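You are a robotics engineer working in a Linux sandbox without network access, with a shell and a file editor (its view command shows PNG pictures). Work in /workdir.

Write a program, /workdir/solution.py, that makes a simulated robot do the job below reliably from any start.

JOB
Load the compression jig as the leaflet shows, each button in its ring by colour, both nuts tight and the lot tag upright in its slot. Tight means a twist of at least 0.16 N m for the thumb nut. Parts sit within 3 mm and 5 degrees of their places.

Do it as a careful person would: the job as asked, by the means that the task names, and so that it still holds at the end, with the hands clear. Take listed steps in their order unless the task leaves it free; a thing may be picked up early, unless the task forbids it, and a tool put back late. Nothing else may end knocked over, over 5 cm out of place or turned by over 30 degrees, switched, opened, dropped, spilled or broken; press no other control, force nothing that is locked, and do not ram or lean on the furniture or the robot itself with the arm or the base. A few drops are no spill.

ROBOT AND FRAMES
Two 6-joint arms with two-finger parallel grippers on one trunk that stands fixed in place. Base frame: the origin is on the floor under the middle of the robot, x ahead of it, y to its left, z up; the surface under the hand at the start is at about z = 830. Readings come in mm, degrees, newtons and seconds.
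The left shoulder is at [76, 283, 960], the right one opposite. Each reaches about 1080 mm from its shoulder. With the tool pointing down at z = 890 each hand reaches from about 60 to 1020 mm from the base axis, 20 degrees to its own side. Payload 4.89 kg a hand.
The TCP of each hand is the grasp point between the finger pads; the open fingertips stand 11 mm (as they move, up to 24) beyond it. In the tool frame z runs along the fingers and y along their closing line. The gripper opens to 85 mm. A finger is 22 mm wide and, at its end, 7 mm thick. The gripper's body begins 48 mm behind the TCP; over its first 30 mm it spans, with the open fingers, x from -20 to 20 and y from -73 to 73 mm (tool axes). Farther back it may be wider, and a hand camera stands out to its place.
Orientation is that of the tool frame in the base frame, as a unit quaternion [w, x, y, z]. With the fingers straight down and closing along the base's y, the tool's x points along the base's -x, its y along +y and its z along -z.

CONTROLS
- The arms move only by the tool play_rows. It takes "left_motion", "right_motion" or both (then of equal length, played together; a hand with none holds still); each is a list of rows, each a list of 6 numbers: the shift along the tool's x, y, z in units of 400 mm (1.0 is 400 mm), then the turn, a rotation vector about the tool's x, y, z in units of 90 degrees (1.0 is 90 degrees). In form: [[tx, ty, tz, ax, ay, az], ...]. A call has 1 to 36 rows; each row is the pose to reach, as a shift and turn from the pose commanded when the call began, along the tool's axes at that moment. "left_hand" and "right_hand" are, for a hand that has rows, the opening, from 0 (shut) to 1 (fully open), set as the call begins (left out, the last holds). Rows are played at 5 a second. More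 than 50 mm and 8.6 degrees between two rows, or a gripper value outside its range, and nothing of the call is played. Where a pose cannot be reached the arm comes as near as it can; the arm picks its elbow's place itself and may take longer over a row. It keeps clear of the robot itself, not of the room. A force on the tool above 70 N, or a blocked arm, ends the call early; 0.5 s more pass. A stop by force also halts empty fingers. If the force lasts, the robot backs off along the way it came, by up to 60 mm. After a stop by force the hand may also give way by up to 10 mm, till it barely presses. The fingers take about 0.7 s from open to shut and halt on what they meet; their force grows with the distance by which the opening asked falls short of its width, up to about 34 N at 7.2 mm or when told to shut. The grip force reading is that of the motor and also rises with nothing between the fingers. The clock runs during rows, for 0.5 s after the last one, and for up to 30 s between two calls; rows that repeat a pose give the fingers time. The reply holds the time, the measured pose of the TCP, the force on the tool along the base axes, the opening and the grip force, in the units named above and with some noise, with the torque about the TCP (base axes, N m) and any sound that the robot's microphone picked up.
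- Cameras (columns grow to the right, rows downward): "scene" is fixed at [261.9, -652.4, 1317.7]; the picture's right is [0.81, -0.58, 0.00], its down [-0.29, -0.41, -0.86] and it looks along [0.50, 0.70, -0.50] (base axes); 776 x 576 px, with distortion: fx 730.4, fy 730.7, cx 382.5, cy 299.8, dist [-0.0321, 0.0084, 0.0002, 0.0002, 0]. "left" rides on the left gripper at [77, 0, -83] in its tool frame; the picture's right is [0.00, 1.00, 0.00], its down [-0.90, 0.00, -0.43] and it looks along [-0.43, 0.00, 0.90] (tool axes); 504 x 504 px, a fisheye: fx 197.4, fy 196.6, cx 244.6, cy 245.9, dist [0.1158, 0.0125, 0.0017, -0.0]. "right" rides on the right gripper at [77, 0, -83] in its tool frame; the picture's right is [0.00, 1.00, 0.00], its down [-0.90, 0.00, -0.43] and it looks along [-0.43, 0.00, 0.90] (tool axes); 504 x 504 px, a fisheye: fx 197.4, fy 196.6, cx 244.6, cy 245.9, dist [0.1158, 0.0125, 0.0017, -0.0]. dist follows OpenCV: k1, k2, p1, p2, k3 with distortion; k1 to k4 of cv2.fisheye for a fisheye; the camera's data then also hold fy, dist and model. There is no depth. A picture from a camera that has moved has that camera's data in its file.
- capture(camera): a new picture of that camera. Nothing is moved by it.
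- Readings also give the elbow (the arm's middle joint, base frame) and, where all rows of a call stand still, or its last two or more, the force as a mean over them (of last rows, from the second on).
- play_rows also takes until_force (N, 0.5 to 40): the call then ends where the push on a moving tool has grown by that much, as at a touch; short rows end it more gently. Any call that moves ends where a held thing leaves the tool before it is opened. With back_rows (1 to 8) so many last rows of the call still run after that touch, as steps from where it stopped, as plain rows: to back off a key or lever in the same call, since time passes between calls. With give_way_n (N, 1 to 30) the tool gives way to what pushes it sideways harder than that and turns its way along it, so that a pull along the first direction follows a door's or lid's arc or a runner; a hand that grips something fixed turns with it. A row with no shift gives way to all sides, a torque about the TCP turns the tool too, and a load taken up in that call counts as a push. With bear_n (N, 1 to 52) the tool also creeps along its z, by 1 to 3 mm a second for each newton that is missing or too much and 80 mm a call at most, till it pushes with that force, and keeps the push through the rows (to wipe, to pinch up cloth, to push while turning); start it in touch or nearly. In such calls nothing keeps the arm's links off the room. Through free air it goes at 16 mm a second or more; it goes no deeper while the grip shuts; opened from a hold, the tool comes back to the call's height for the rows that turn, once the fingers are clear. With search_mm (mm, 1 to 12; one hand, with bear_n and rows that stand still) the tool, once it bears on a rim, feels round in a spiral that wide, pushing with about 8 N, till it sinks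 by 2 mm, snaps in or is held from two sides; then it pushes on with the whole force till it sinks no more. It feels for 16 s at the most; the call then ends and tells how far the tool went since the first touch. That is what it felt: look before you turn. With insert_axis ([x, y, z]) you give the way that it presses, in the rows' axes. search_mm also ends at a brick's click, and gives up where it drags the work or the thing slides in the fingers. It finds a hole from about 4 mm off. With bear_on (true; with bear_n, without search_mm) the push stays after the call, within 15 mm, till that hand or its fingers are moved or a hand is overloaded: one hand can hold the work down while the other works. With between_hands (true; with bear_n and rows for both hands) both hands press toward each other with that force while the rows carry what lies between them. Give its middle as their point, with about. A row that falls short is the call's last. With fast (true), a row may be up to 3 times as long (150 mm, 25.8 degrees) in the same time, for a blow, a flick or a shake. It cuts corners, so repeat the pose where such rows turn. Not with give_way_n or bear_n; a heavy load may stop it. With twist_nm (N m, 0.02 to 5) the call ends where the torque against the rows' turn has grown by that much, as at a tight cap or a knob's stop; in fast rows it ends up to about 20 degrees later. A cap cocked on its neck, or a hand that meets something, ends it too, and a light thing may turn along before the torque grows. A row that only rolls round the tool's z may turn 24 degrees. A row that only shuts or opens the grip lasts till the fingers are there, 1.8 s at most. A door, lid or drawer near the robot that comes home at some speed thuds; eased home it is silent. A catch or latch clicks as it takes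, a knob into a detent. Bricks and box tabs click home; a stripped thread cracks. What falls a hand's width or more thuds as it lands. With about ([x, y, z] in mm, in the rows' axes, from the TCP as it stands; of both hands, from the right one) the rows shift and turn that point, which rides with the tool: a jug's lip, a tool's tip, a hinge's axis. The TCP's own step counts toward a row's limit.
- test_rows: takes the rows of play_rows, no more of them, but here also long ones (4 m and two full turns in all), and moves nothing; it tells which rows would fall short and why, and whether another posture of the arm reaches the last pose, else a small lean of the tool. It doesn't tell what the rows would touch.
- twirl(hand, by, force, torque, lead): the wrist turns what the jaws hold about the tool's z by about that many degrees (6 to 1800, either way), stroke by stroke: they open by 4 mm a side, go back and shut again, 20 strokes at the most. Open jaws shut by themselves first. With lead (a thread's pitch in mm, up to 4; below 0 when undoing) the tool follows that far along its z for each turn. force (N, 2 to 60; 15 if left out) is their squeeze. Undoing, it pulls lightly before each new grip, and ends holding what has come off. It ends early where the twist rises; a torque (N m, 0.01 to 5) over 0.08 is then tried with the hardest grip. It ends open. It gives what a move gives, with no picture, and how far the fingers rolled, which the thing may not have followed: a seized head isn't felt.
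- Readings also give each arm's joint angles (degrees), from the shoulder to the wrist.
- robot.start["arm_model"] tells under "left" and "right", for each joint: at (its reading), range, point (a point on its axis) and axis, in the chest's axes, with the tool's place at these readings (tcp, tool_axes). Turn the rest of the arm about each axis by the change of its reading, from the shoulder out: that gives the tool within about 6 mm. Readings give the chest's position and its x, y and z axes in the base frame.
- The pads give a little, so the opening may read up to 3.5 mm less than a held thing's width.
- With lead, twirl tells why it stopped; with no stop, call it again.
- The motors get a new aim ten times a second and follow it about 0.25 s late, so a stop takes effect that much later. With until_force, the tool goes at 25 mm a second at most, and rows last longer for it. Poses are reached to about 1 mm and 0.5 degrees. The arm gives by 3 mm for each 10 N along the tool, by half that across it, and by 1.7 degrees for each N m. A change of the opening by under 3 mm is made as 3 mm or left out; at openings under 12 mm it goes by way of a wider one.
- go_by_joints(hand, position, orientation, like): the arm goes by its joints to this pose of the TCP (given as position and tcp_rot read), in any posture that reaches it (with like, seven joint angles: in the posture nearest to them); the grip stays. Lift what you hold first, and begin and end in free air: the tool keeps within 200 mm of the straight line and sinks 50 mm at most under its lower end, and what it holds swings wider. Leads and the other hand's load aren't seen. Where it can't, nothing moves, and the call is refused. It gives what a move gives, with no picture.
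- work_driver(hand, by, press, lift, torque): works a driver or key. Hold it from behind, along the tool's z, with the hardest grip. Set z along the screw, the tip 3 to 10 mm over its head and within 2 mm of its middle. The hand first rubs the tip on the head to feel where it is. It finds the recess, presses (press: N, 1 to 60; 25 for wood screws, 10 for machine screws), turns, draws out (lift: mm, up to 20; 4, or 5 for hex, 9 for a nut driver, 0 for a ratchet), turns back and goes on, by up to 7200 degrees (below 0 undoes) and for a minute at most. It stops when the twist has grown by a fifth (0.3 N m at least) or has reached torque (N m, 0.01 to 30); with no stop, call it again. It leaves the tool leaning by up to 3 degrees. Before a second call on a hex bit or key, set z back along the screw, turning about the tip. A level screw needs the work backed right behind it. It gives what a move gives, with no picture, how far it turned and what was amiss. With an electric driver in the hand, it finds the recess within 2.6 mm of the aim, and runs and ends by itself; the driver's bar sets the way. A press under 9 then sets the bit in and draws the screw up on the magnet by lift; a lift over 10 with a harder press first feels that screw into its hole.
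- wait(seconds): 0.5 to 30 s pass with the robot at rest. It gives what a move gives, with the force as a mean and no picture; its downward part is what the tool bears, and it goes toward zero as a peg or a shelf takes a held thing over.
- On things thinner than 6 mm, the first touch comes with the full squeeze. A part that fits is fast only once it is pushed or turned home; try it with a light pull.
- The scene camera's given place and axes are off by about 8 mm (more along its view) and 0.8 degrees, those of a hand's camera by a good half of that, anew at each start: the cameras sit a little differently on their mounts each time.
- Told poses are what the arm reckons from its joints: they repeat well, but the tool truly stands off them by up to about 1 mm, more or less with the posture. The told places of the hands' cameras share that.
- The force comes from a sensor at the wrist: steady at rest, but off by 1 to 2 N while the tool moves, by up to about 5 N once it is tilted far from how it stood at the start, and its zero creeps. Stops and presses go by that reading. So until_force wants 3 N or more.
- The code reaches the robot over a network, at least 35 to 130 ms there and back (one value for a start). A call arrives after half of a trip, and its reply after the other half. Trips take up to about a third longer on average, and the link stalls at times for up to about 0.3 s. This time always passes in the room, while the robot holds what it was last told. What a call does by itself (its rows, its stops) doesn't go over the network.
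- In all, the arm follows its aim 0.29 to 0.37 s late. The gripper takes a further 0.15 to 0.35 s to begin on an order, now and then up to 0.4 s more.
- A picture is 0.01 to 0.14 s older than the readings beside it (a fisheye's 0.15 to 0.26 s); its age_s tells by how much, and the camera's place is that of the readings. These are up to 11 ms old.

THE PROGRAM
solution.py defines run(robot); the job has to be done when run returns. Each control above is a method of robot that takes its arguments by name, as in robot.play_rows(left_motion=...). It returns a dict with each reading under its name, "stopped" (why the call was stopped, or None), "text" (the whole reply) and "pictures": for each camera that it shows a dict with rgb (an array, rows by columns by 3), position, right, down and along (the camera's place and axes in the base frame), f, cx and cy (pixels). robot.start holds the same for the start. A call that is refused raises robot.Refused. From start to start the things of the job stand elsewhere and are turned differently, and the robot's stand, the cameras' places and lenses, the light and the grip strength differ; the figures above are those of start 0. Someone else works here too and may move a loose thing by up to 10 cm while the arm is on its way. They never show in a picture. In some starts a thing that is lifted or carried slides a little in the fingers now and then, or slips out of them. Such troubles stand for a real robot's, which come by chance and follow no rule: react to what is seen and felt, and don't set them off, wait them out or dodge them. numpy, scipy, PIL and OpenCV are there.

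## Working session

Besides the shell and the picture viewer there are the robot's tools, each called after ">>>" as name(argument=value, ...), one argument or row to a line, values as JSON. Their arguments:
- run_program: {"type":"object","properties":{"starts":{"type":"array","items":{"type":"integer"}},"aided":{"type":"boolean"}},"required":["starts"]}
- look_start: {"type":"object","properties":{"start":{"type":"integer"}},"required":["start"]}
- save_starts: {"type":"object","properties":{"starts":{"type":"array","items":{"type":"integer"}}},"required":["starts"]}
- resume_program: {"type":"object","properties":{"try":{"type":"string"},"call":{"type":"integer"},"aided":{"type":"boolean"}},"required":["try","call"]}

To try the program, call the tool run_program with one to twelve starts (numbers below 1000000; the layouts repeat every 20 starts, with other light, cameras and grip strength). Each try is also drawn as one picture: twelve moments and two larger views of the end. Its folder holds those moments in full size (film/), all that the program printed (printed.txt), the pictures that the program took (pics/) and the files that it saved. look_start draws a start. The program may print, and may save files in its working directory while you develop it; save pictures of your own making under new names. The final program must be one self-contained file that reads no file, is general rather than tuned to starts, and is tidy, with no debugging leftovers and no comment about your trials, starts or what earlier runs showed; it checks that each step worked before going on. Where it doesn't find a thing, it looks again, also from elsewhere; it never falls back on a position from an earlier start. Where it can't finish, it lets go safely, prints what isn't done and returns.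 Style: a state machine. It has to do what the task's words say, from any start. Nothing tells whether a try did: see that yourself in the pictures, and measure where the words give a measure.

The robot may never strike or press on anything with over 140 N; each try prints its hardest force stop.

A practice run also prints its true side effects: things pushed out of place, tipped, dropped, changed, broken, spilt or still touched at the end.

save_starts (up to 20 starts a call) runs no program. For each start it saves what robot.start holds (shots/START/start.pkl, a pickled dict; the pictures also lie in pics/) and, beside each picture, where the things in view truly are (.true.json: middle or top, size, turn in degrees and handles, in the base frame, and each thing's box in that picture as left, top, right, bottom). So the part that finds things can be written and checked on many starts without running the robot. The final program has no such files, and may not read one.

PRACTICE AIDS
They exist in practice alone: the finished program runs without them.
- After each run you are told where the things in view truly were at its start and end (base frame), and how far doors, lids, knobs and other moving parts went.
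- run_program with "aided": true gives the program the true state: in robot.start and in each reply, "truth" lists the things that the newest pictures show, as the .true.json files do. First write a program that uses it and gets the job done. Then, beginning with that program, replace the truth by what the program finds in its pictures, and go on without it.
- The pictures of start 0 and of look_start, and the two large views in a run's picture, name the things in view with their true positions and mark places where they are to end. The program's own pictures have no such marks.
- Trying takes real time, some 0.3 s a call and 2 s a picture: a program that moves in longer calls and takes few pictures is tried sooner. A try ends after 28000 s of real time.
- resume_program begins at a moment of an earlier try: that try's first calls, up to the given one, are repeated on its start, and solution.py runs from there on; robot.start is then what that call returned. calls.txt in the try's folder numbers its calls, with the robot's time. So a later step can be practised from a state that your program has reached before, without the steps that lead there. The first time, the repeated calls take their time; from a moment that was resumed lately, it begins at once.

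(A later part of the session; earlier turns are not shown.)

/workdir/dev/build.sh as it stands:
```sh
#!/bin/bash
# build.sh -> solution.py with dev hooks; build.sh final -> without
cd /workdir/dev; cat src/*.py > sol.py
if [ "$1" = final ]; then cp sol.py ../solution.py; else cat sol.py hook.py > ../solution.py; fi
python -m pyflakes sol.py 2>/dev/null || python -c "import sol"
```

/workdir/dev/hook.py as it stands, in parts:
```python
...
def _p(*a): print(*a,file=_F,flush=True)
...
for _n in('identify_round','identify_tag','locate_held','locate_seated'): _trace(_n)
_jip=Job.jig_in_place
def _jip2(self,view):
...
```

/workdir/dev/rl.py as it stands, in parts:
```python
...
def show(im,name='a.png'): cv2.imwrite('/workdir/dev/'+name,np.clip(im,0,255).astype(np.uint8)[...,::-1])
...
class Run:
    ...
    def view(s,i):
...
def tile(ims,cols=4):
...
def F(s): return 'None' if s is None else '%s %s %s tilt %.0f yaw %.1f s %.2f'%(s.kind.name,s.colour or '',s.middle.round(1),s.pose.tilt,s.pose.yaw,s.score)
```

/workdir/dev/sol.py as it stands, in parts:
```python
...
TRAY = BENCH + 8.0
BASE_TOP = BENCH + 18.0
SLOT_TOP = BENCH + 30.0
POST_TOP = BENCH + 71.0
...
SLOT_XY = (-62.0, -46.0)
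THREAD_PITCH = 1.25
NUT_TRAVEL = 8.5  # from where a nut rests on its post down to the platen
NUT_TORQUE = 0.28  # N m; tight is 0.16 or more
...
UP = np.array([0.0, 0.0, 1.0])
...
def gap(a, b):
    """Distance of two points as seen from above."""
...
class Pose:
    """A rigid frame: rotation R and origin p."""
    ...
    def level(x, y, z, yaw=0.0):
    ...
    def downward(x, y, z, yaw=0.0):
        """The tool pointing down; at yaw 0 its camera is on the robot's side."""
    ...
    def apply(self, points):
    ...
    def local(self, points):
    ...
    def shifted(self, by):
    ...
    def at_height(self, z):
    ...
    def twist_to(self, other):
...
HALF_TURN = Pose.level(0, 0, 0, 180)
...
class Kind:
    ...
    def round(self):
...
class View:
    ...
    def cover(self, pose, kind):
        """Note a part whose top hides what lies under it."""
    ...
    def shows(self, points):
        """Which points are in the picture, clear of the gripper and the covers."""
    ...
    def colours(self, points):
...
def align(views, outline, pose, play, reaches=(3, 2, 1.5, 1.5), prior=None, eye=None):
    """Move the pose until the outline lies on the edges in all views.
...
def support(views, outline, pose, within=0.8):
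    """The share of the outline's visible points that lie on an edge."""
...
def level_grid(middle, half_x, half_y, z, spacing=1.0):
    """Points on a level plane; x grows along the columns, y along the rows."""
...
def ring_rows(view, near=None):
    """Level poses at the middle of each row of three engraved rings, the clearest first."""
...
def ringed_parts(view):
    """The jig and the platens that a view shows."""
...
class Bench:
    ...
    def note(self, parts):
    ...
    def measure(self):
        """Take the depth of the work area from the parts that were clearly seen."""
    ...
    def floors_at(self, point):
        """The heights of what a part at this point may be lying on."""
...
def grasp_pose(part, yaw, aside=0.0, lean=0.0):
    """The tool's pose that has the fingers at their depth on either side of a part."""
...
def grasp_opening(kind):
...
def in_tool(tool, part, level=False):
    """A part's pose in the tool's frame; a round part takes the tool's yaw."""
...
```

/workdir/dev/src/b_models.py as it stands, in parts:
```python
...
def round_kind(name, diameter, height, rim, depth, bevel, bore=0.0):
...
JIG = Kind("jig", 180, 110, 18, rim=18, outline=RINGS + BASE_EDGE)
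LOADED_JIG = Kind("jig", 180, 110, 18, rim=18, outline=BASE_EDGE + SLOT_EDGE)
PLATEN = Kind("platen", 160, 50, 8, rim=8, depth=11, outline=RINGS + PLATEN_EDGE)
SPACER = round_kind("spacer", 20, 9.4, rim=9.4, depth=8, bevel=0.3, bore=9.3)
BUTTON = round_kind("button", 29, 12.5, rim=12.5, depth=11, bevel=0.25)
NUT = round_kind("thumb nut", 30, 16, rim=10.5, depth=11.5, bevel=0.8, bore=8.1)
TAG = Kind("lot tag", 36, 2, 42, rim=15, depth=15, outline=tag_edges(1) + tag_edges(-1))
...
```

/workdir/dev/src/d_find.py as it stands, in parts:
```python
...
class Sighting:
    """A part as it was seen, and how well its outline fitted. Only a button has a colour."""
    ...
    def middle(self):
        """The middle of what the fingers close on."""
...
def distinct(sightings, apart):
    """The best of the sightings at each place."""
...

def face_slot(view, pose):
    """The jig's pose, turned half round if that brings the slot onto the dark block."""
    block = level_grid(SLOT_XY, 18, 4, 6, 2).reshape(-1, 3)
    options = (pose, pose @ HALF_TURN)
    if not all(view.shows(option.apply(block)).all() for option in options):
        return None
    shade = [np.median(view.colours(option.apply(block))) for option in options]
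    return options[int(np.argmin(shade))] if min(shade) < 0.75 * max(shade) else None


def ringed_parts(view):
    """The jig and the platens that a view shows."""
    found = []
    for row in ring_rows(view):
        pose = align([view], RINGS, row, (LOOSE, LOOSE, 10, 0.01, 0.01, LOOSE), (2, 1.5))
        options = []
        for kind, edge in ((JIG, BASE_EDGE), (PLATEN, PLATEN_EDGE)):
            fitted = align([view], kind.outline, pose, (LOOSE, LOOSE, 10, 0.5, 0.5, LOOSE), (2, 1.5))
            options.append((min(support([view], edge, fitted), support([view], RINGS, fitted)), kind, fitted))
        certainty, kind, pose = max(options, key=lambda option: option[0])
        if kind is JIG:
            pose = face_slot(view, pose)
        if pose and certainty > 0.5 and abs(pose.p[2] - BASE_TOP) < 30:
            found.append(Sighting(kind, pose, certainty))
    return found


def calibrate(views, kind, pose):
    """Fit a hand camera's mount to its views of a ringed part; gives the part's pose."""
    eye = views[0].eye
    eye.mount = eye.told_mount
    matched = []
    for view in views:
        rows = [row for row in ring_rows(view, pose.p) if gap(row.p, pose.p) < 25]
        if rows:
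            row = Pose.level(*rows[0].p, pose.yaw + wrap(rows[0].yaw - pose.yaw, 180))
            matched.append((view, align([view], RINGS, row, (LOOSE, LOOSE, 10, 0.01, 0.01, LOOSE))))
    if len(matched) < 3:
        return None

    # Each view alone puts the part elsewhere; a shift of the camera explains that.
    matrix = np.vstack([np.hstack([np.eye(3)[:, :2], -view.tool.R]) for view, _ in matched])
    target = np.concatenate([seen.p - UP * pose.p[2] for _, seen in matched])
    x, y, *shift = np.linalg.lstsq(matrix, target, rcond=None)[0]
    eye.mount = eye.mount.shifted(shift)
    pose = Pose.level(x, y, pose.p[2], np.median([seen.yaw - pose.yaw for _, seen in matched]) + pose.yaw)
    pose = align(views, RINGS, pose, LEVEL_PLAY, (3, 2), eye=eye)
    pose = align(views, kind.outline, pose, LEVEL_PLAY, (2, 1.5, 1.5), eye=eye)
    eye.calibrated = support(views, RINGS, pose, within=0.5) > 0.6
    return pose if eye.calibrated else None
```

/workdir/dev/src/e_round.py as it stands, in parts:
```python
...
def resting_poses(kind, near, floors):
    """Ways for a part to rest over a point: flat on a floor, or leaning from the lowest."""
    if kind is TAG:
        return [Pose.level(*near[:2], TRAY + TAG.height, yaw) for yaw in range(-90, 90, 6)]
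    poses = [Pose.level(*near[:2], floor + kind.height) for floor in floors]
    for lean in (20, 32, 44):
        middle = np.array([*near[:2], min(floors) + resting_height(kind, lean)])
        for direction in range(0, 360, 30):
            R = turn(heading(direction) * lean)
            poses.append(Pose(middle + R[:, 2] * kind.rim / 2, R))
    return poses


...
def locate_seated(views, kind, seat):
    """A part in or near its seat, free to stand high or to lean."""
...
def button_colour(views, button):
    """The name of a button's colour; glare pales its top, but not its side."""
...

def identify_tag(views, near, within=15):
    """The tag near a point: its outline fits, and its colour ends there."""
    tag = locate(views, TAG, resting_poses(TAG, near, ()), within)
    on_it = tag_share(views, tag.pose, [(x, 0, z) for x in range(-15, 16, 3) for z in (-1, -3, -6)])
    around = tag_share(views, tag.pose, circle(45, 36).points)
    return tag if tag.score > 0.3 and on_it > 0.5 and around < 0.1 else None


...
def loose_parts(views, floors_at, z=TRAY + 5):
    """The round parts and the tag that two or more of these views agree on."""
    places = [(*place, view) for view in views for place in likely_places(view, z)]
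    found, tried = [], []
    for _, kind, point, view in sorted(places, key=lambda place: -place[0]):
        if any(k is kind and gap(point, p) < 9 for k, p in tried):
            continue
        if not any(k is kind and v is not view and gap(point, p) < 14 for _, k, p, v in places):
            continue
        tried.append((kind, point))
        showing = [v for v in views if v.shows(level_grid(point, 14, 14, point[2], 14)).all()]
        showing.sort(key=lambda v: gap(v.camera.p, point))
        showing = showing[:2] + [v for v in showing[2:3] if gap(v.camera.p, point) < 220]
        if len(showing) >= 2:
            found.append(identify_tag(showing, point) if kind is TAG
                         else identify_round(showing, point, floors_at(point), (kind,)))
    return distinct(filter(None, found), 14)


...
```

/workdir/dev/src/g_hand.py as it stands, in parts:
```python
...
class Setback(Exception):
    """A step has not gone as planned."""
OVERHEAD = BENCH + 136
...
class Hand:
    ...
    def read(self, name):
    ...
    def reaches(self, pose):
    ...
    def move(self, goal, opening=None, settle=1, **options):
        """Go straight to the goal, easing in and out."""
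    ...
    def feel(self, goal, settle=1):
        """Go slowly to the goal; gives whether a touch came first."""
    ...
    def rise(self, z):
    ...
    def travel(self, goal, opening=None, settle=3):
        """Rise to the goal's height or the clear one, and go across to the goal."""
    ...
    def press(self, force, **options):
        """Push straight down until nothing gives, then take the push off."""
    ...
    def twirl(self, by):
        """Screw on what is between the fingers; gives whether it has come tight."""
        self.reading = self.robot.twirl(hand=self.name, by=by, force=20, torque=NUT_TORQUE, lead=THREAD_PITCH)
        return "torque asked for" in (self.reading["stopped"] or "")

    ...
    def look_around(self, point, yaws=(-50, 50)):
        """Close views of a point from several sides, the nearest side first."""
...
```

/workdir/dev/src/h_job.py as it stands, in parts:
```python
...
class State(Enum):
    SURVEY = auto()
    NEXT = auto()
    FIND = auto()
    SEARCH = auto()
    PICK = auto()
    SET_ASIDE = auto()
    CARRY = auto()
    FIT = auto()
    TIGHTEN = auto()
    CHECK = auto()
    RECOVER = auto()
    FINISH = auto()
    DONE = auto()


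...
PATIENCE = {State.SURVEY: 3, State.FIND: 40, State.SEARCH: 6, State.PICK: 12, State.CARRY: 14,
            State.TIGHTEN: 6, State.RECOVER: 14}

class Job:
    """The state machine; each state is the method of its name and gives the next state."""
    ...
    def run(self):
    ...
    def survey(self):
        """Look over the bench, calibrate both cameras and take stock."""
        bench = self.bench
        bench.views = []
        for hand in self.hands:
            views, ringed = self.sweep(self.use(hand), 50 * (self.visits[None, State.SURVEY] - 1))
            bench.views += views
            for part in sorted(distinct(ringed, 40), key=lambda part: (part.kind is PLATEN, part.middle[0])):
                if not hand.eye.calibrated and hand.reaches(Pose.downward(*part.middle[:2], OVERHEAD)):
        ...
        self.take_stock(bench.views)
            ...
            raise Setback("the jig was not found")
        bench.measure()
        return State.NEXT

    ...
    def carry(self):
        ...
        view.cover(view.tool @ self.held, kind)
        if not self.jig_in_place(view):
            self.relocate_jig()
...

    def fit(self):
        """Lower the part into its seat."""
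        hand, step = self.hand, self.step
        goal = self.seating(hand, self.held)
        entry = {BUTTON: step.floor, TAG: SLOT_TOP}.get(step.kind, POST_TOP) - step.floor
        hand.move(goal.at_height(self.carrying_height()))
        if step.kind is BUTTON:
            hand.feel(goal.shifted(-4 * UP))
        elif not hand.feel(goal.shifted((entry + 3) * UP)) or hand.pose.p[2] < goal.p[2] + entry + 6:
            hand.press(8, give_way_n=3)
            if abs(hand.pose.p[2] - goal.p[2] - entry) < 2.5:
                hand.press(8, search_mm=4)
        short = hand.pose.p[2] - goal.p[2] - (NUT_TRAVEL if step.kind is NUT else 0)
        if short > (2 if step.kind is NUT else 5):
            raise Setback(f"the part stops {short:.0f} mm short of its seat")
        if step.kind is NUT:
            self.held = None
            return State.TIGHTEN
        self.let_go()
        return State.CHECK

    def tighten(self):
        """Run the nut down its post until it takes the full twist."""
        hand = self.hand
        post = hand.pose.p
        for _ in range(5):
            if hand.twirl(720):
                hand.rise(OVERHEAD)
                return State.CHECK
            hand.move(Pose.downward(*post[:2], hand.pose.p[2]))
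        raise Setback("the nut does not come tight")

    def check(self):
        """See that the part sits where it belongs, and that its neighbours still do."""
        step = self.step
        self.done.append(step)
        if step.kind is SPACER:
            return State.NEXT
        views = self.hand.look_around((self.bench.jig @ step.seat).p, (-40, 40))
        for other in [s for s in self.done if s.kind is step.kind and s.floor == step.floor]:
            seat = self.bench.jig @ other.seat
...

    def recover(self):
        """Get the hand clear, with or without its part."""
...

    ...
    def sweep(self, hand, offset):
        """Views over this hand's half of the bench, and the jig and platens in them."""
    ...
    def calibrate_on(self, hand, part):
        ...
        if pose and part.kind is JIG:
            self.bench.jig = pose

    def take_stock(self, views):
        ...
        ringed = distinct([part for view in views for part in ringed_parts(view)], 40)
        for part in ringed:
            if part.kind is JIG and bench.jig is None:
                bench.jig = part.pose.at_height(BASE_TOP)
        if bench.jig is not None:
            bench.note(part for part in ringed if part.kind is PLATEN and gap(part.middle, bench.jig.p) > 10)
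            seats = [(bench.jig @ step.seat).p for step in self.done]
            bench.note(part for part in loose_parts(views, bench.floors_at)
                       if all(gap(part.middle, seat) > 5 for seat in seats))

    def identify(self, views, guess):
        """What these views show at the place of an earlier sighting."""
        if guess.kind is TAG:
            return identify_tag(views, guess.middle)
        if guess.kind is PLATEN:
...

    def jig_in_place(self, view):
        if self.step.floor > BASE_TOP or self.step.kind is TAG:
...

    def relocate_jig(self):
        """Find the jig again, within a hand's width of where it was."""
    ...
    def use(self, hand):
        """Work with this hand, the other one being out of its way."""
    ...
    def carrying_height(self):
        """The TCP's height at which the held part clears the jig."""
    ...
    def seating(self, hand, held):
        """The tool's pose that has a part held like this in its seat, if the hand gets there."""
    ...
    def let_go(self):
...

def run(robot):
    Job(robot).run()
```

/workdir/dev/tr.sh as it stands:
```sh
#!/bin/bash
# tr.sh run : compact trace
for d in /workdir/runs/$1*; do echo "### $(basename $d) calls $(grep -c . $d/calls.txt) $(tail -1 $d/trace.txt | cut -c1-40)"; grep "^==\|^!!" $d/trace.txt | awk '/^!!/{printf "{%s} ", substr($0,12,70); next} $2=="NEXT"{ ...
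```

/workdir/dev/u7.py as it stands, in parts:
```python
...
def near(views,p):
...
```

```bash
cd /workdir/runs
sec(){ awk -v a="$2" -v n="$3" '$0~a{p=1} p&&n-->0' $1/trace.txt | cut -c1-175; }
echo 25; sec 018_start25 "^== PICK" 36 | grep -v "^==\|held \["; echo; sec 018_start25 "^== FIT .thumb" 44 | grep -v "^== [FNCP]\|held \["
```

```text
25
   63 play_ l [713.2 123.5 966.2] w 33.5 F [-0.2  0.   0.7]   
   64 play_ l [712.5 123.8 855.2] w 33.5 F [-0.2 -0.1  0.7] {'until_force': 4.0}  
   65 play_ l [712.5 123.8 855.2] w 19.2 F [-0.4  0.1  1. ]   
   66 play_ l [712.1 123.9 942.5] w 19.2 F [-0.3 -0.1  0.2]   
   67 play_ l [613.5  36.9 943. ] w 19.2 F [-0.2  0.3  0.5]   
    locate_held -> spacer  [614.7  37.4 922.1] tilt 2 yaw 9.0 s 0.67
    jig support 0.92 [-0.6  0.3] truth [([614.0, 37.0, 923.0], 0)]
   69 play_ l [612.7  36.7 943.1] w 19.2 F [-0.4  0.2  0.5]   
   70 play_ l [612.   37.7 929.4] w 19.2 F [-0.4 -0.2  0.7] {'until_force': 4.0}  
   71 play_ l [612.1  37.5 890.6] w 19.2 F [2.  0.5 1.8] {'bear_n': 8}  
   72 play_ l [612.5  37.6 892.7] w 19.2 F [0.5 0.1 0.9]   
!! SETBACK the part stops 19 mm short of its seat
   73 play_ l [611.9  38.1 942.1] w 19.2 F [-0.3  0.2  0.3]   
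   74 play_ l [612.3  36.8 942.4] w 19.2 F [-0.5  0.3  0.2]   
    locate_held -> spacer  [613.7  37.3 921.6] tilt 1 yaw 9.0 s 0.66
    jig support 0.95 [-0.5 -0. ] truth [([613.0, 37.0, 922.0], 0)]
   76 play_ l [612.3  36.8 942.4] w 19.2 F [-0.2  0.3  0.5]   
   77 play_ l [611.3  36.4 930.1] w 19.2 F [-0.4  0.1  0.8] {'until_force': 4.0}  
   78 play_ l [612.3  37.1 892.7] w 19.2 F [0.2 0.2 0.6] {'bear_n': 8}  
   79 play_ l [612.1  37.  894.7] w 19.2 F [0.1 0.4 0.5]   
!! SETBACK the part stops 21 mm short of its seat
   80 play_ l [611.8  36.9 942.2] w 19.2 F [-0.1  0.2  0.6]   
   81 play_ l [381.4  -8.9 941.9] w 19.2 F [-0.2  0.1  0.6]   
   82 play_ l [381.3  -8.9 855. ] w 19.2 F [-0.1  0.1  1.5] {'until_force': 4.0}  TOUCH
   83 play_ l [381.3  -8.9 855. ] w 31.5 F [-0.6  0.5  0.7]   

   345 play_ r [611.7  37.9 945.1] w 29.2 F [ 0.  -0.5 -0.5]   
   346 play_ r [612.1  37.3 932. ] w 29.2 F [ 0.2 -0.3  0.2] {'until_force': 4.0}  
   347 play_ r [612.6  37.1 925.2] w 29.2 F [-0.7 -0.8  7. ] {'bear_n': 8}  
   348 play_ r [612.6  37.1 925.2] w 29.2 F [-0.5 -0.9  5. ]   
== TIGHTEN [thumb nut at -66 mm, 41 mm over the base] view 91 cpu 80
   349 twirl r [613.2  37.  924. ] w 44.5 F [-0.4 -0.2  0.6]  720.0 
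   350 play_ r [612.1  36.8 924. ] w 44.5 F [ 0.1 -0.5  0. ]   
   351 twirl r [613.1  37.  922.1] w 44.5 F [-0.1 -0.4  0.3]  720.0 
   352 play_ r [613.   37.1 922.1] w 44.5 F [ 0.1 -0.3  0.2]   
   353 twirl r [612.9  37.5 920.7] w 44.5 F [ 0.2 -0.2 -0.1]  675.0 the twist at the wrist rose to the torque asked for
   354 play_ r [613.   37.2 966.3] w 44.5 F [-0.3 -0.2  0.1]   
   355 play_ r [613.   37.5 966. ] w 85.2 F [ 0.3 -0.2 -0.3]   
   357 play_ r [613.6  37.9 965.8] w 85.2 F [ 0.2  0.2 -0.2]   
    locate_seated -> thumb nut  [613.   37.1 901.2] tilt 0 yaw -170.9 s 0.57
   359 play_ r [ 672.7 -405.3  967.4] w 85.2 F [-0.4  0.  -0.3]   
   361 play_ r [ 673.1 -404.9  966.1] w 85.2 F [-0.1  0.1 -0.1]   
    identify_round -> thumb nut  [ 673.  -404.8  840.8] tilt 0 yaw -0.0 s 0.84
   363 play_ r [ 673.1 -404.9  966.1] w 44.0 F [ 0.1 -0.2 -0.1]   
   364 play_ r [ 672.5 -404.2  857.4] w 44.0 F [0.1 0.1 0.8] {'until_force': 4.0}  
   365 play_ r [ 672.6 -404.2  857.6] w 29.2 F [ 0.2 -0.1  0.5]   
   366 play_ r [ 672.3 -404.3  944.9] w 29.2 F [ 0.  -0.3 -1.3]   
   367 play_ r [484.1  16.4 943.4] w 29.2 F [ 0.2 -0.3 -0.5]   
    locate_held -> thumb nut  [484.3  16.3 926.7] tilt 1 yaw -0.2 s 0.75
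    jig support 1.00 [0.5 0.2] truth [([484.0, 17.0, 924.0], 1)]
   369 play_ r [482.5  17.5 944.8] w 29.2 F [-0.1 -0.5 -0.9]   
   370 play_ r [481.9  16.2 931.6] w 29.2 F [ 0.  -0.1 -0.2] {'until_force': 4.0}  
   371 play_ r [483.   16.8 924.7] w 29.2 F [1.  0.3 6.3] {'bear_n': 8}  
   372 play_ r [483.   16.7 924.7] w 29.2 F [2.4 1.  2.4]   
== TIGHTEN [thumb nut at +66 mm, 41 mm over the base] view 96 cpu 80
   373 twirl r [482.2  16.6 923. ] w 44.5 F [ 0.1 -0.3  0.2]  720.0 
   374 play_ r [482.8  17.3 922.9] w 44.5 F [-0.1 -0.2  0.1]   
   375 twirl r [483.   16.7 921.3] w 44.5 F [0.  0.  0.1]  720.0 
   376 play_ r [483.   16.7 921.2] w 44.5 F [-0.2  0.2  0.1]   
   377 twirl r [482.3  16.5 920.5] w 44.5 F [ 0.  -0.2 -0.1]  675.0 the twist at the wrist rose to the torque asked for
   378 play_ r [482.5  16.7 965.7] w 44.5 F [ 0.2 -0.1 -0.3]   
```

```bash
cd /workdir/runs; grep -h "locate_seated" 018_start25/trace.txt | tail -3; grep -h "locate_seated" 018_start33/trace.txt | tail -3; grep -B12 -A6 "fingers are empty" 018_start33/trace.txt | cut -c1-150 | grep -v "^== [FNCP]"; grep -n "None" 018_start33/trace.txt | grep -v "^[0-9]*:==" | head -4; grep "^== SURVEY\|^== NEXT" 018_start33/trace.txt | head -3; cd ../dev; cat > u9.py <<'E'
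from rl import *
r=Run('018_start33'); e=r.eyes['left']; m=e.mount; print(e.told_mount.twist_to(m)); e.mount=e.told_mount
for i in range(0,14):
    v=r.view(i); print(i,v.tool.p.round(),[F(s) for s in ringed_parts(v)], len(ring_rows(v)))
e.mount=m
show(tile([r.view(i).image for i in (3,4,7)],3))
E
python u9.py
```

```text
    locate_seated -> thumb nut  [613.   37.1 901.2] tilt 0 yaw -170.9 s 0.57
    locate_seated -> thumb nut  [605.2  29.5 899.8] tilt 0 yaw -170.9 s 0.00
    locate_seated -> thumb nut  [482.8  16.8 901.1] tilt 0 yaw -170.9 s 0.61
    locate_seated -> thumb nut  [726.  -63.3 900.6] tilt 0 yaw -163.3 s 0.47
    locate_seated -> thumb nut  [718.2 -71.3 899.8] tilt 0 yaw -163.3 s 0.00
    locate_seated -> thumb nut  [ 599.4 -101.2  900.3] tilt 0 yaw -163.3 s 0.57
   90 play_ l [724.7 -62.7 965. ] w 31.6 F [-0.5  0.  -0.4]   
   91 play_ l [542.9 339.5 968.4] w 85.3 F [0.2 0.  0.1]   
   93 play_ l [545.  341.2 966.2] w 85.3 F [-0.5  0.2 -0.6]   
    identify_round -> spacer  [544.6 341.2 842.3] tilt 0 yaw -0.0 s 0.79
   95 play_ l [544.9 341.6 965.4] w 34.3 F [0.  0.4 0.4]   
   96 play_ l [544.7 340.9 863.3] w 34.3 F [-0.4  0.1  0.2] {'until_force': 4.0}  
   97 play_ l [544.6 340.9 863.3] w 0.0 F [-0.8  0.1 -0.1]   
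   98 play_ l [544.5 340.9 943.2] w 0.0 F [-0.2  0.2 -0.4]   
!! SETBACK the fingers are empty
  held [ 0.1  0.  16.3] tilt 0.3
== RECOVER [spacer at +66 mm, 0 mm over the base] view 39 cpu 63
   99 play_ l [544.4 340.6 965.6] w 0.0 F [-0.4  0.  -0.3]   
   100 play_ l [ 429.7  400.4 1079.9] w 0.0 F [-0.3 -0.1  0.1]   
   101 play_ r [510.6  -6.2 963.5] w 85.3 F [ 0.2  0.7 -0.3]   
267:    identify_round -> None
== SURVEY [None] view 0 cpu 0
== SURVEY [None] view 8 cpu 3
== NEXT [None] view 34 cpu 62
[-4.38  3.16  6.57 -0.32  0.08 -0.31]
0 [ 501.  470. 1040.] [] 1
1 [ 499.  310. 1040.] [] 0
2 [ 500.  150. 1040.] [] 2
3 [ 500.  -10. 1040.] [] 2
4 [ 690.  -10. 1040.] [] 2
5 [ 690.  150. 1040.] [] 0
6 [ 691.  310. 1039.] [] 0
7 [ 690.  470. 1040.] [] 1
8 [ 501.  520. 1039.] [] 1
9 [ 499.  360. 1041.] [] 0
10 [ 499.  200. 1040.] [] 0
11 [ 501.   40. 1040.] [] 0
12 [ 690.   40. 1041.] ['jig  [657.1 -76.4 847.6] tilt 0 yaw -163.0 s 0.98'] 1
13 [ 690.  200. 1040.] [] 1
```

View /workdir/dev/a.png

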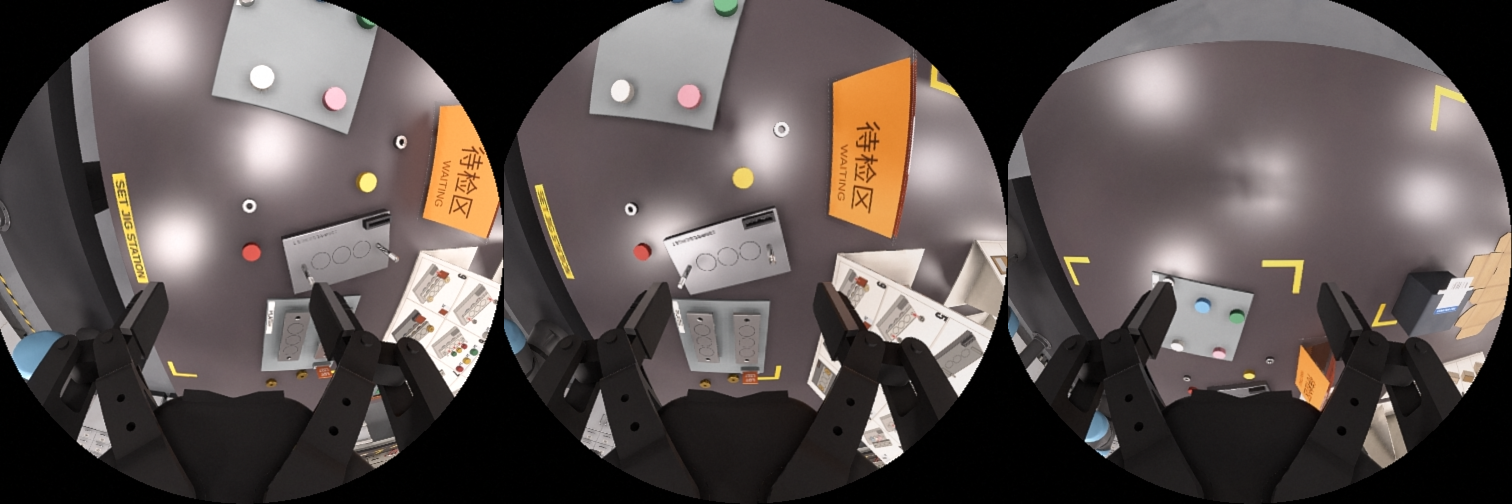

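```bash
cd /workdir/dev && cat > ed.py <<'E'
class Ed:
    def __init__(s,p): s.p='/workdir/dev/src/'+p; s.s=open(s.p).read()
    def __enter__(s): return s
    def __exit__(s,t,*a):
        if t is None: open(s.p,'w').write(s.s)
    def between(s,a,b,new):
        i=s.s.index(a); j=s.s.index(b,i); s.s=s.s[:i]+new+s.s[j:]
    def sub(s,a,b):
        assert s.s.count(a)==1,(s.s.count(a),a); s.s=s.s.replace(a,b)
E
python - <<'E'
from ed import Ed
with Ed('d_find.py') as e:
    e.between('def face_slot(','def ringed_parts','''def face_slot(views, pose):
    """The jig's pose, turned half round if that brings the slot onto the dark block."""
    block = level_grid(SLOT_XY, 18, 4, 6, 2).reshape(-1, 3)
    options = (pose, pose @ HALF_TURN)
    shade = [np.median(np.vstack([view.colours(points)[view.shows(points)] for view in views]))
             for points in (option.apply(block) for option in options)]
    return options[int(np.argmin(shade))] if min(shade) < 0.8 * max(shade) else None


''')
    e.sub('''        if kind is JIG:
            pose = face_slot(view, pose)
        if pose and certainty''','''        if certainty''')
    e.sub('''    return pose if eye.calibrated else None
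''','''    return pose if eye.calibrated else None


''') if not e.s.endswith('\n\n\n') else None
with Ed('e_round.py') as e:
    e.sub("return [Pose.level(*near[:2], TRAY + TAG.height, yaw) for yaw in range(-90, 90, 6)]","return [Pose.level(*near[:2], max(min(floors), TRAY) + TAG.height, yaw) for yaw in range(-90, 90, 6)]")
    e.sub("def identify_tag(views, near, within=15):","def identify_tag(views, near, floors):")
    e.sub("resting_poses(TAG, near, ()), within)","resting_poses(TAG, near, floors), 15)")
    e.sub("identify_tag(showing, point) if","identify_tag(showing, point, floors_at(point)) if")
with Ed('b_models.py') as e:
    e.sub('NUT = round_kind("thumb nut", 30, 16,','NUT = round_kind("thumb nut", 30, 16,')
with Ed('g_hand.py') as e:
    e.sub('''torque=NUT_TORQUE, lead=THREAD_PITCH)''','''torque=NUT_TORQUE * (1 + (by < 0)),
                                        lead=float(np.copysign(THREAD_PITCH, by)))''')
    e.sub('"""Screw on what is between the fingers; gives whether it has come tight."""','"""Turn the nut between the fingers, on or off; gives whether the full twist ended that."""')
with Ed('h_job.py') as e:
    e.sub("    CHECK = auto()\n","    UNSCREW = auto()\n    CHECK = auto()\n")
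    e.sub("State.TIGHTEN: 6,","State.UNSCREW: 3,")
    e.between('        bench.views = []\n','        bench.measure()','''        bench.views, ringed = [], []
        for hand in self.hands:
            views, seen = self.sweep(self.use(hand), 50 * (self.visits[None, State.SURVEY] - 1))
            bench.views += views
            ringed += seen
        ringed = sorted(distinct(ringed, 40), key=lambda part: (part.kind is PLATEN, part.middle[0]))
        for hand in reversed(self.hands):
            for part in ringed:
                wanted = not hand.eye.calibrated or part.kind is JIG and bench.jig is None
                if wanted and hand.reaches(Pose.downward(*part.middle[:2], POST_TOP + 40)):
                    self.calibrate_on(self.use(hand), part)
            if not hand.eye.calibrated:
                raise Setback(f"the {hand.name} camera could not be calibrated")
        if bench.jig is None:
            raise Setback("the jig was not found")
        self.take_stock(bench.views)
''')
    e.sub("            self.bench.jig = pose\n","            self.bench.jig = face_slot(views, pose)\n")
    e.between('        for part in ringed:\n            if part.kind is JIG and bench.jig is None','    def identify(','''        bench.note(part for part in ringed if part.kind is PLATEN and gap(part.middle, bench.jig.p) > 10)
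        seats = [(bench.jig @ step.seat).p for step in self.done]
        bench.note(part for part in loose_parts(views, bench.floors_at)
                   if all(gap(part.middle, seat) > 5 for seat in seats))

''')
    e.sub("return identify_tag(views, guess.middle)","return identify_tag(views, guess.middle, self.bench.floors_at(guess.middle))")
    e.between('    def fit(self):','    def recover(self):','''    def fit(self):
        """Lower the part into its seat; where it meets a rim, let it find its way in."""
        hand, step = self.hand, self.step
        goal = self.seating(hand, self.held)
        entry = {BUTTON: step.floor, TAG: SLOT_TOP}.get(step.kind, POST_TOP) - step.floor
        home = NUT_TRAVEL if step.kind is NUT else 0.0
        hand.move(goal.at_height(self.carrying_height()))
        hand.feel(goal.shifted(-4 * UP))
        for options in ({"give_way_n": 3}, {"search_mm": 4}, {"give_way_n": 3}):
            if step.kind is not BUTTON and home + 1.5 < hand.pose.p[2] - goal.p[2] < entry + 8:
                hand.press(8, **options)
                hand.feel(hand.pose.at_height(goal.p[2] - 4))
        short = hand.pose.p[2] - goal.p[2] - home
        if short > (2.5 if step.kind is NUT else 6):
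            raise Setback(f"the part stops {short:.0f} mm short of its seat")
        if step.kind is NUT:
            self.held = None
            return State.TIGHTEN
        self.let_go()
        return State.CHECK

    def tighten(self):
        """Run the nut down its post until it takes the full twist."""
        hand = self.hand
        post = hand.pose.p
        for _ in range(5):
            if hand.twirl(720):
                hand.rise(OVERHEAD)
                return State.CHECK
            hand.move(Pose.downward(*post[:2], hand.pose.p[2]))
        print(f"{self.step}: it does not come tight")
        self.part.pose = (self.bench.jig @ self.step.seat).shifted(NUT_TRAVEL / 2 * UP)
        return State.UNSCREW

    def unscrew(self):
        """Take a nut that has not gone on properly off its post again."""
        hand = self.hand
        grasp = grasp_pose(self.part, 0)
        hand.travel(grasp.at_height(OVERHEAD), grasp_opening(NUT))
        hand.feel(grasp)
        self.held = in_tool(hand.pose, self.part, level=True)
        for _ in range(5):
            hand.twirl(-720)
            if hand.opening < NUT.width + 2:
                return State.RECOVER
            hand.move(grasp.at_height(hand.pose.p[2]))
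        self.held = None
        print(f"{self.step}: it does not come off")
        return State.FINISH

    def check(self):
        """See that the part sits where it belongs, and that the buttons beside it still do."""
        bench, step = self.bench, self.step
        self.done.append(step)
        if step.kind is SPACER:
            return State.NEXT  # only the post lets it down this far
        row = [other for other in self.done if other.kind is BUTTON and other.floor == step.floor]
        views = self.hand.look_around(bench.jig.p if step in row else (bench.jig @ step.seat).p, (-40, 40))
        self.track_jig(views)
        for other in row if step in row else [step]:
            seat = bench.jig @ other.seat
            seen = locate_seated(views, other.kind, seat)
            seen.colour = other.colour
            if seen.score > 0.25:
                right = gap(seen.pose.p, seat.p) < 2.2 and seen.pose.p[2] < seat.p[2] + 3.5 and seen.pose.tilt < 4
            else:
                right = other.colour and button_colour(views, Sighting(BUTTON, seat, 0)) == other.colour
            if not right:
                print(f"{other}: it does not sit right")
                self.done.remove(other)
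                if other.kind is NUT and seen.score > 0.25:
                    self.part = seen
                    return State.UNSCREW
                bench.note([Sighting(other.kind, seen.pose, 1, other.colour)])
        return State.NEXT

''')
    e.between('    def jig_in_place(','    def relocate_jig','''    def track_jig(self, views):
        """Whether the jig still stands where it did; several views also follow its creep."""
        bench = self.bench
        for view in views:
            if self.step.floor > BASE_TOP or self.step.kind is TAG:
                view.cover(bench.jig.at_height(max(self.step.floor, POST_TOP - 12)), PLATEN)
        there = support(views, LOADED_JIG.outline, bench.jig, within=1.5) > 0.62
        if there and len(views) > 1:
            bench.jig = align(views, LOADED_JIG.outline, bench.jig, (0.3, 0.3, 0.01, 0.01, 0.01, 0.2), (2, 1.5))
        for view in views:
            view.covers.clear()
        return there

''')
    e.sub("if not self.jig_in_place(view):","if not self.track_jig([view]):")
s=open('hook.py').read()
i=s.index('_jip=Job'); j=s.index('def run(robot)')
s=s[:i]+'''_jip=Job.track_jig
def _jip2(self,views):
    j=self.bench.jig; sp=support(views,LOADED_JIG.outline,j,within=1.5); r=_jip(self,views)
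    _p('    jig %s %.2f'%(r,sp),self.bench.jig.p[:2],'%.2f'%self.bench.jig.yaw,'truth',[(t['centre'],t['tilt']) for t in _S['truth'] or [] if gap(t['centre'],views[0].tool.p)<25 and t['centre'][2]>POST_TOP]); return r
Job.track_jig=_jip2
'''+s[j:]
open('hook.py','w').write(s)
E
./build.sh; grep -h "locate_seated" ../runs/018_*/trace.txt | awk '{printf "%s:%s ", $3, $NF}'; python - <<'E'
from rl import *
for run in('018_start33','018_start25'):
    r=Run(run); idx=[i for i,e in enumerate(r.log) if e['state']=='check']; print('\n',r.jig.p,r.jig.yaw)
    for i in idx[::2]:
        vs=[r.view(i),r.view(i+1)]; q=align(vs,LOADED_JIG.outline,r.jig,(3,3,.01,.01,.01,2),(2,1.5))
        print(r.log[i]['step'],r.log[i]['hand'][0],r.jig.local(q.p)[:2].round(1),round(q.yaw-r.jig.yaw,2),round(support(vs,LOADED_JIG.outline,q,1.5),2),end=' | ')
E
```

```text
button:0.62 button:0.54 button:0.64 button:0.57 button:0.65 button:0.70 platen:0.48 button:0.71 button:0.66 button:0.75 button:0.65 button:0.67 button:0.60 platen:0.47 thumb:0.57 thumb:0.00 thumb:0.61 button:0.73 button:0.62 button:0.79 button:0.65 button:0.73 button:0.68 platen:0.49 button:0.66 button:0.63 button:0.72 button:0.66 button:0.70 button:0.58 platen:0.50 thumb:0.47 thumb:0.00 thumb:0.57 
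 [662.98 -82.32 848.  ] -163.2536690357173
2 l [ 0.1 -0.9] 0.03 0.99 | 3 l [ 0.5 -0.9] 0.02 0.99 | 4 l [ 0.6 -0.9] 0.08 1.0 | 5 r [-0.2  0. ] -0.04 0.97 | 8 r [-0.3 -0. ] -0.02 0.97 | 9 l [ 0.3 -0.9] 0.04 0.96 | 10 l [ 0.6 -1. ] 0.08 0.96 | 11 r [-0.3 -0.1] -0.04 0.93 | 12 r [-0.3 -0.2] 0.02 0.89 | 13 r [ 0.6 -0.4] -0.06 0.97 | 
 [548.05  27.06 848.  ] -170.9196026840542
2 l [-0.1 -0.2] 0.01 0.99 | 3 l [-0.1 -0.2] 0.01 0.98 | 4 l [ 0.1 -0.2] 0.05 0.96 | 5 r [-0.1  0. ] -0.03 0.93 | 8 l [-0.4 -0.1] 0.01 0.96 | 9 l [-0.  -0.1] 0.02 0.94 | 10 l [ 0.2 -0.2] -0.01 0.94 | 11 r [-0.2  0.2] -0.03 0.92 | 12 r [-0.1  0.3] -0.08 0.88 | 13 r [ 0.3 -0.1] -0.09 0.98 | 
```

```bash
cd /workdir/dev && cat > only.sh <<'E'
#!/bin/bash
# only.sh "python expr on steps" -> dev build that runs only some steps
cd /workdir/dev; ./build.sh; echo "
_leaf=leaflet
def leaflet():
    s=_leaf(); return $1" >> ../solution.py
E
chmod +x only.sh; ./only.sh "s[-1:]"
```

```text
(no output)
```

>>> run_program(
  starts=[53,22,46],
  aided=true,
)

```text
start 53: the program ran to its end; ended at 184 s after 78 calls; force stops 0; side effects: none; picture: runs/019_start53/film.png
truly, at the start (base frame, mm): compression jig middle [662.0, -82.0, 865.0], turned -163.0 degrees; steel spacer middle [507.0, 271.0, 843.0], turned 66.0 degrees; steel spacer middle [511.0, -5.0, 835.0], turned -116.0 degrees; test button middle [619.0, 143.0, 844.0], turned 120.0 degrees; test button middle [525.0, 163.0, 844.0], turned -19.0 degrees; test button middle [602.0, 290.0, 844.0], turned -103.0 degrees; platen middle [604.0, -280.0, 850.0], turned -90.0 degrees; steel spacer middle [736.0, 102.0, 835.0], turned 15.0 degrees; steel spacer middle [545.0, 341.0, 843.0], turned 134.0 degrees; test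 button middle [514.0, -80.0, 836.0], turned -108.0 degrees; test button middle [686.0, 36.0, 836.0], turned -89.0 degrees; test button middle [664.0, 264.0, 844.0], turned 75.0 degrees; platen middle [692.0, -280.0, 850.0], turned -90.0 degrees; lot tag middle [700.0, -405.0, 859.0], turned 0.0 degrees; thumb nut middle [577.0, -492.0, 838.0], turned -60.0 degrees; thumb nut middle [657.0, -454.0, 838.0], turned 58.0 degrees
truly, at the end (base frame, mm): compression jig middle [662.0, -82.0, 865.0], turned -163.0 degrees; steel spacer middle [507.0, 271.0, 843.0], turned 66.0 degrees; steel spacer middle [511.0, -5.0, 835.0], turned -116.0 degrees; test button middle [619.0, 143.0, 844.0], turned 120.0 degrees; test button middle [525.0, 163.0, 844.0], turned -19.0 degrees; test button middle [602.0, 290.0, 844.0], turned -103.0 degrees; platen middle [604.0, -280.0, 850.0], turned -90.0 degrees; steel spacer middle [736.0, 102.0, 835.0], turned 15.0 degrees; steel spacer middle [545.0, 341.0, 843.0], turned 134.0 degrees; test button middle [514.0, -80.0, 836.0], turned -108.0 degrees; test button middle [686.0, 36.0, 836.0], turned -89.0 degrees; test button middle [664.0, 264.0, 844.0], turned 75.0 degrees; platen middle [692.0, -280.0, 850.0], turned -90.0 degrees; lot tag middle [708.0, -20.0, 869.0], turned 17.0 degrees; thumb nut middle [577.0, -492.0, 838.0], turned -60.0 degrees; thumb nut middle [657.0, -454.0, 838.0], turned 58.0 degrees

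start 22: the program ran to its end; ended at 221 s after 96 calls; force stops 0; side effects: none; picture: runs/019_start22/film.png
truly, at the start (base frame, mm): compression jig middle [828.0, 187.0, 865.0], turned 171.0 degrees; steel spacer middle [592.0, 283.0, 835.0], turned 141.0 degrees; steel spacer middle [699.0, 469.0, 843.0], turned 144.0 degrees; test button middle [937.0, 433.0, 836.0], turned -107.0 degrees; test button middle [779.0, 408.0, 844.0], turned 61.0 degrees; test button middle [635.0, 486.0, 836.0], turned -96.0 degrees; platen middle [773.0, -62.0, 850.0], turned -97.0 degrees; steel spacer middle [606.0, 107.0, 835.0], turned -97.0 degrees; steel spacer middle [631.0, 47.0, 835.0], turned 75.0 degrees; test button middle [798.0, 325.0, 844.0], turned -90.0 degrees; test button middle [867.0, 352.0, 844.0], turned 5.0 degrees; test button middle [857.0, 574.0, 836.0], turned 105.0 degrees; platen middle [861.0, -72.0, 850.0], turned -97.0 degrees; lot tag middle [854.0, -197.0, 859.0], turned -7.0 degrees; thumb nut middle [722.0, -253.0, 838.0], turned -95.0 degrees; thumb nut middle [815.0, -303.0, 838.0], turned -174.0 degrees
truly, at the end (base frame, mm): compression jig middle [828.0, 187.0, 865.0], turned 171.0 degrees; steel spacer middle [592.0, 283.0, 835.0], turned 141.0 degrees; steel spacer middle [699.0, 469.0, 843.0], turned 144.0 degrees; test button middle [937.0, 433.0, 836.0], turned -107.0 degrees; test button middle [779.0, 408.0, 844.0], turned 61.0 degrees; test button middle [635.0, 486.0, 836.0], turned -96.0 degrees; platen middle [773.0, -62.0, 850.0], turned -97.0 degrees; steel spacer middle [606.0, 107.0, 835.0], turned -97.0 degrees; steel spacer middle [631.0, 47.0, 835.0], turned 75.0 degrees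; test button middle [798.0, 325.0, 844.0], turned -90.0 degrees; test button middle [867.0, 352.0, 844.0], turned 5.0 degrees; test button middle [857.0, 574.0, 836.0], turned 105.0 degrees; platen middle [861.0, -72.0, 850.0], turned -97.0 degrees; lot tag middle [896.0, 223.0, 869.0], turned -8.0 degrees; thumb nut middle [722.0, -253.0, 838.0], turned -95.0 degrees; thumb nut middle [815.0, -303.0, 838.0], turned -174.0 degrees

start 46: the program ran to its end; ended at 229 s after 99 calls; force stops 0; side effects: none; picture: runs/019_start46/film.png
truly, at the start (base frame, mm): compression jig middle [780.0, 100.0, 865.0], turned -90.0 degrees; steel spacer middle [870.0, 131.0, 835.0], turned 20.0 degrees; steel spacer middle [629.0, 400.0, 835.0], turned 162.0 degrees; test button middle [834.0, 316.0, 844.0], turned -91.0 degrees; test button middle [778.0, 317.0, 844.0], turned -91.0 degrees; test button middle [664.0, 344.0, 840.0], turned 38.0 degrees; platen middle [753.0, -130.0, 850.0], turned -84.0 degrees; steel spacer middle [899.0, 210.0, 835.0], turned -105.0 degrees; steel spacer middle [603.0, 62.0, 835.0], turned -85.0 degrees; test button middle [756.0, 231.0, 844.0], turned -6.0 degrees; test button middle [809.0, 249.0, 844.0], turned -115.0 degrees; test button middle [802.0, 430.0, 843.0], turned 9.0 degrees; platen middle [841.0, -121.0, 850.0], turned -84.0 degrees; lot tag middle [861.0, -245.0, 859.0], turned 6.0 degrees; thumb nut middle [701.0, -272.0, 842.0], turned 113.0 degrees; thumb nut middle [665.0, -343.0, 838.0], turned -180.0 degrees
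truly, at the end (base frame, mm): compression jig middle [780.0, 100.0, 865.0], turned -90.0 degrees; steel spacer middle [870.0, 131.0, 835.0], turned 20.0 degrees; steel spacer middle [629.0, 400.0, 835.0], turned 162.0 degrees; test button middle [834.0, 316.0, 844.0], turned -91.0 degrees; test button middle [778.0, 317.0, 844.0], turned -91.0 degrees; test button middle [664.0, 344.0, 840.0], turned 38.0 degrees; platen middle [753.0, -130.0, 850.0], turned -84.0 degrees; steel spacer middle [899.0, 210.0, 835.0], turned -105.0 degrees; steel spacer middle [603.0, 62.0, 835.0], turned -85.0 degrees; test button middle [756.0, 231.0, 844.0], turned -6.0 degrees; test button middle [809.0, 249.0, 844.0], turned -115.0 degrees; test button middle [802.0, 430.0, 843.0], turned 9.0 degrees; platen middle [841.0, -121.0, 850.0], turned -84.0 degrees; lot tag middle [733.0, 163.0, 869.0], turned 90.0 degrees; thumb nut middle [701.0, -272.0, 842.0], turned 113.0 degrees; thumb nut middle [665.0, -343.0, 838.0], turned -180.0 degrees
```

```bash
cd /workdir/runs; for d in 019*; do echo "# $d"; awk '/^== FIND/{p=1} p' $d/trace.txt | cut -c1-140 | grep -v "^==\|held \[" | head -22; done
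```

```text
# 019_start22
   74 play_ l [784.9 142.8 965.9] w 85.2 F [-0.1  0.7  0.1]   
   75 play_ l [ 834.9 -185.6  966.7] w 85.2 F [-0.2  1.1  1.2]   
   77 play_ l [ 835.6 -185.4  965.9] w 85.2 F [-0.1  0.5  1.8]   
    identify_tag -> lot tag  [ 853.6 -197.5  872.8] tilt 0 yaw -6.7 s 0.68
   79 play_ l [ 840.9 -195.8  965.8] w 15.9 F [-0.5  1.5  1.5]   
   80 play_ l [ 840.1 -195.5  884.9] w 15.9 F [-0.4  1.4  1.6] {'until_force': 4.0}  
   81 play_ l [ 840.  -195.4  884.8] w 2.4 F [-0.3  1.8  1.8]   
   82 play_ l [ 840.3 -195.6  970.7] w 2.4 F [0.  0.9 1.1]   
   83 play_ l [882.5 225.  972.3] w 2.4 F [-0.2  0.9  1.5]   
    jig True 0.96 [827.1 186.9] 171.50 truth [([897.0, 223.0, 947.0], 1)]
   85 play_ l [882.5 225.  970.2] w 2.4 F [-0.4  0.7  1.7]   
   86 play_ l [881.4 225.3 906.5] w 2.4 F [-0.1  1.4  3.2] {'until_force': 4.0}  TOUCH
   87 play_ l [881.4 225.3 906.5] w 2.4 F [0.  0.9 7.2] {'bear_n': 8}  
   88 play_ l [881.5 225.3 906.5] w 2.4 F [0.1 1.2 5.8]   
   89 play_ l [881.4 224.7 894.7] w 2.4 F [-0.2  1.2  2.7] {'until_force': 4.0}  TOUCH
   90 play_ l [881.5 224.7 894.8] w 12.8 F [-0.2  1.2  1.6]   
   91 play_ l [881.4 224.8 965.7] w 12.8 F [0.1 1.6 1.1]   
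   92 play_ l [895.8 223.1 966.5] w 84.8 F [ 0.2 -0.3  0.4]   
   94 play_ l [895.3 223.6 966.2] w 84.8 F [0.5 0.1 0.9]   
    jig True 0.94 [827.5 187. ] 171.56 truth []
    locate_seated -> lot tag  [895.1 222.6 883.3] tilt 2 yaw 171.9 s 0.66
   96 play_ l [ 429.5  398.7 1080.6] w 84.8 F [0.3 0.  0.5]   
# 019_start46
   74 play_ l [745.7  59.3 966.3] w 85.2 F [ 0.2 -0.2 -0.5]   
   75 play_ l [ 429.3  399.5 1079.2] w 85.2 F [ 0.4 -0.7 -0.5]   
   76 play_ r [ 861.7 -246.4  965.4] w 85.2 F [0.2 0.  0.1]   
   78 play_ r [ 861.3 -245.5  965.7] w 85.2 F [ 0.4 -0.1 -0.2]   
    identify_tag -> lot tag  [ 861.6 -244.6  872.7] tilt 0 yaw 5.8 s 0.66
   80 play_ r [ 856.9 -245.   966.5] w 16.5 F [ 0.1 -0.6  0.7]   
   81 play_ r [ 857.2 -245.   888.8] w 16.5 F [ 0.8 -0.9  1. ] {'until_force': 4.0}  
   82 play_ r [ 857.2 -244.9  888.8] w 2.5 F [ 0.6 -0.5  1.1]   
   83 play_ r [ 857.1 -245.1  967.6] w 2.5 F [ 0.6 -0.5  0.2]   
   84 play_ r [734.3 157.3 970.3] w 2.5 F [-0.1 -0.5  0. ]   
    jig True 0.95 [780.3  99.7] -90.21 truth [([734.0, 162.0, 941.0], 0)]
   86 play_ r [735.1 157.8 968.4] w 2.5 F [-0.2 -0.4  0.2]   
   87 play_ r [734.9 156.4 910.6] w 2.5 F [ 0.1 -0.5  1.3] {'until_force': 4.0}  TOUCH
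   88 play_ r [735.1 156.6 910.5] w 2.5 F [-0.5 -0.4  7.4] {'bear_n': 8}  
   89 play_ r [735.2 156.6 910.5] w 2.5 F [-0.5 -0.7  5.6]   
   90 play_ r [734.9 156.6 910.3] w 2.5 F [ 0.2 -0.3  1. ] {'until_force': 4.0}  TOUCH
   91 play_ r [733.6 158.5 899. ] w 2.5 F [ 0.2 -0.3  1.6] {'bear_n': 8, 'search_mm': 4}  stopped in row 2 (right hand): it sank and bears a
   92 play_ r [733.6 158.5 899. ] w 2.5 F [ 0.2 -0.4  1.6] {'until_force': 4.0}  TOUCH
   93 play_ r [733.5 158.5 899. ] w 12.8 F [ 0.1 -0.8  0.3]   
   94 play_ r [733.8 158.6 965.5] w 12.8 F [ 0.  -0.9 -0.3]   
   95 play_ r [733.1 160.9 966.5] w 85.2 F [ 0.  -0.2 -0.2]   
   97 play_ r [732.9 160.6 965.6] w 85.2 F [ 0.1 -0.4  0.3]   
# 019_start53
   58 play_ l [ 622.2 -123.2  966. ] w 85.1 F [-0.4  0.  -0.4]   
   59 play_ l [ 430.8  400.6 1077.8] w 85.1 F [ 1.  -0.5  0.1]   
   60 play_ r [ 700.5 -406.3  967.2] w 85.1 F [-0.3 -0.3  0.1]   
   62 play_ r [ 700.  -404.4  966. ] w 85.1 F [ 0.3 -0.1  0.1]   
    identify_tag -> lot tag  [ 700.3 -405.9  872.1] tilt 0 yaw 2.0 s 0.60
   64 play_ r [ 700.2 -405.8  965.8] w 16.4 F [0.6 0.5 0. ]   
   65 play_ r [ 700.5 -405.9  888.5] w 16.4 F [ 0.4 -0.2  0.2] {'until_force': 4.0}  
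   66 play_ r [ 700.6 -405.5  888.5] w 2.3 F [0.4 1.9 0.3]   
   67 play_ r [ 699.8 -406.2  967.7] w 2.3 F [ 0.3 -0.3 -0.4]   
   68 play_ r [708.9 -20.2 967.8] w 2.3 F [ 0.5 -0.2  0.1]   
    jig True 0.89 [661.9 -82.3] -163.14 truth [([708.0, -20.0, 938.0], 0)]
   70 play_ r [707.9 -20.8 968. ] w 2.3 F [ 0.3 -0.1 -0.3]   
   71 play_ r [708.  -19.9 898.7] w 2.3 F [ 0.4 -0.1  1.7] {'until_force': 4.0}  TOUCH
   72 play_ r [708.  -19.9 898.7] w 12.8 F [0.1 0.  0.4]   
   73 play_ r [707.6 -20.  965.9] w 12.8 F [0.2 0.1 0. ]   
   74 play_ r [708.6 -20.6 965.8] w 85.1 F [0.4 0.3 0.3]   
   76 play_ r [708.3 -20.2 965.9] w 85.1 F [ 0.4 -0.1  0.2]   
    jig True 0.90 [662.4 -82. ] -163.07 truth []
    locate_seated -> lot tag  [707.8 -19.8 883.6] tilt 1 yaw -162.5 s 0.72
   78 play_ r [ 429.5 -399.  1081.4] w 85.1 F [ 0.4  0.2 -0.3]   
END cpu 76
```

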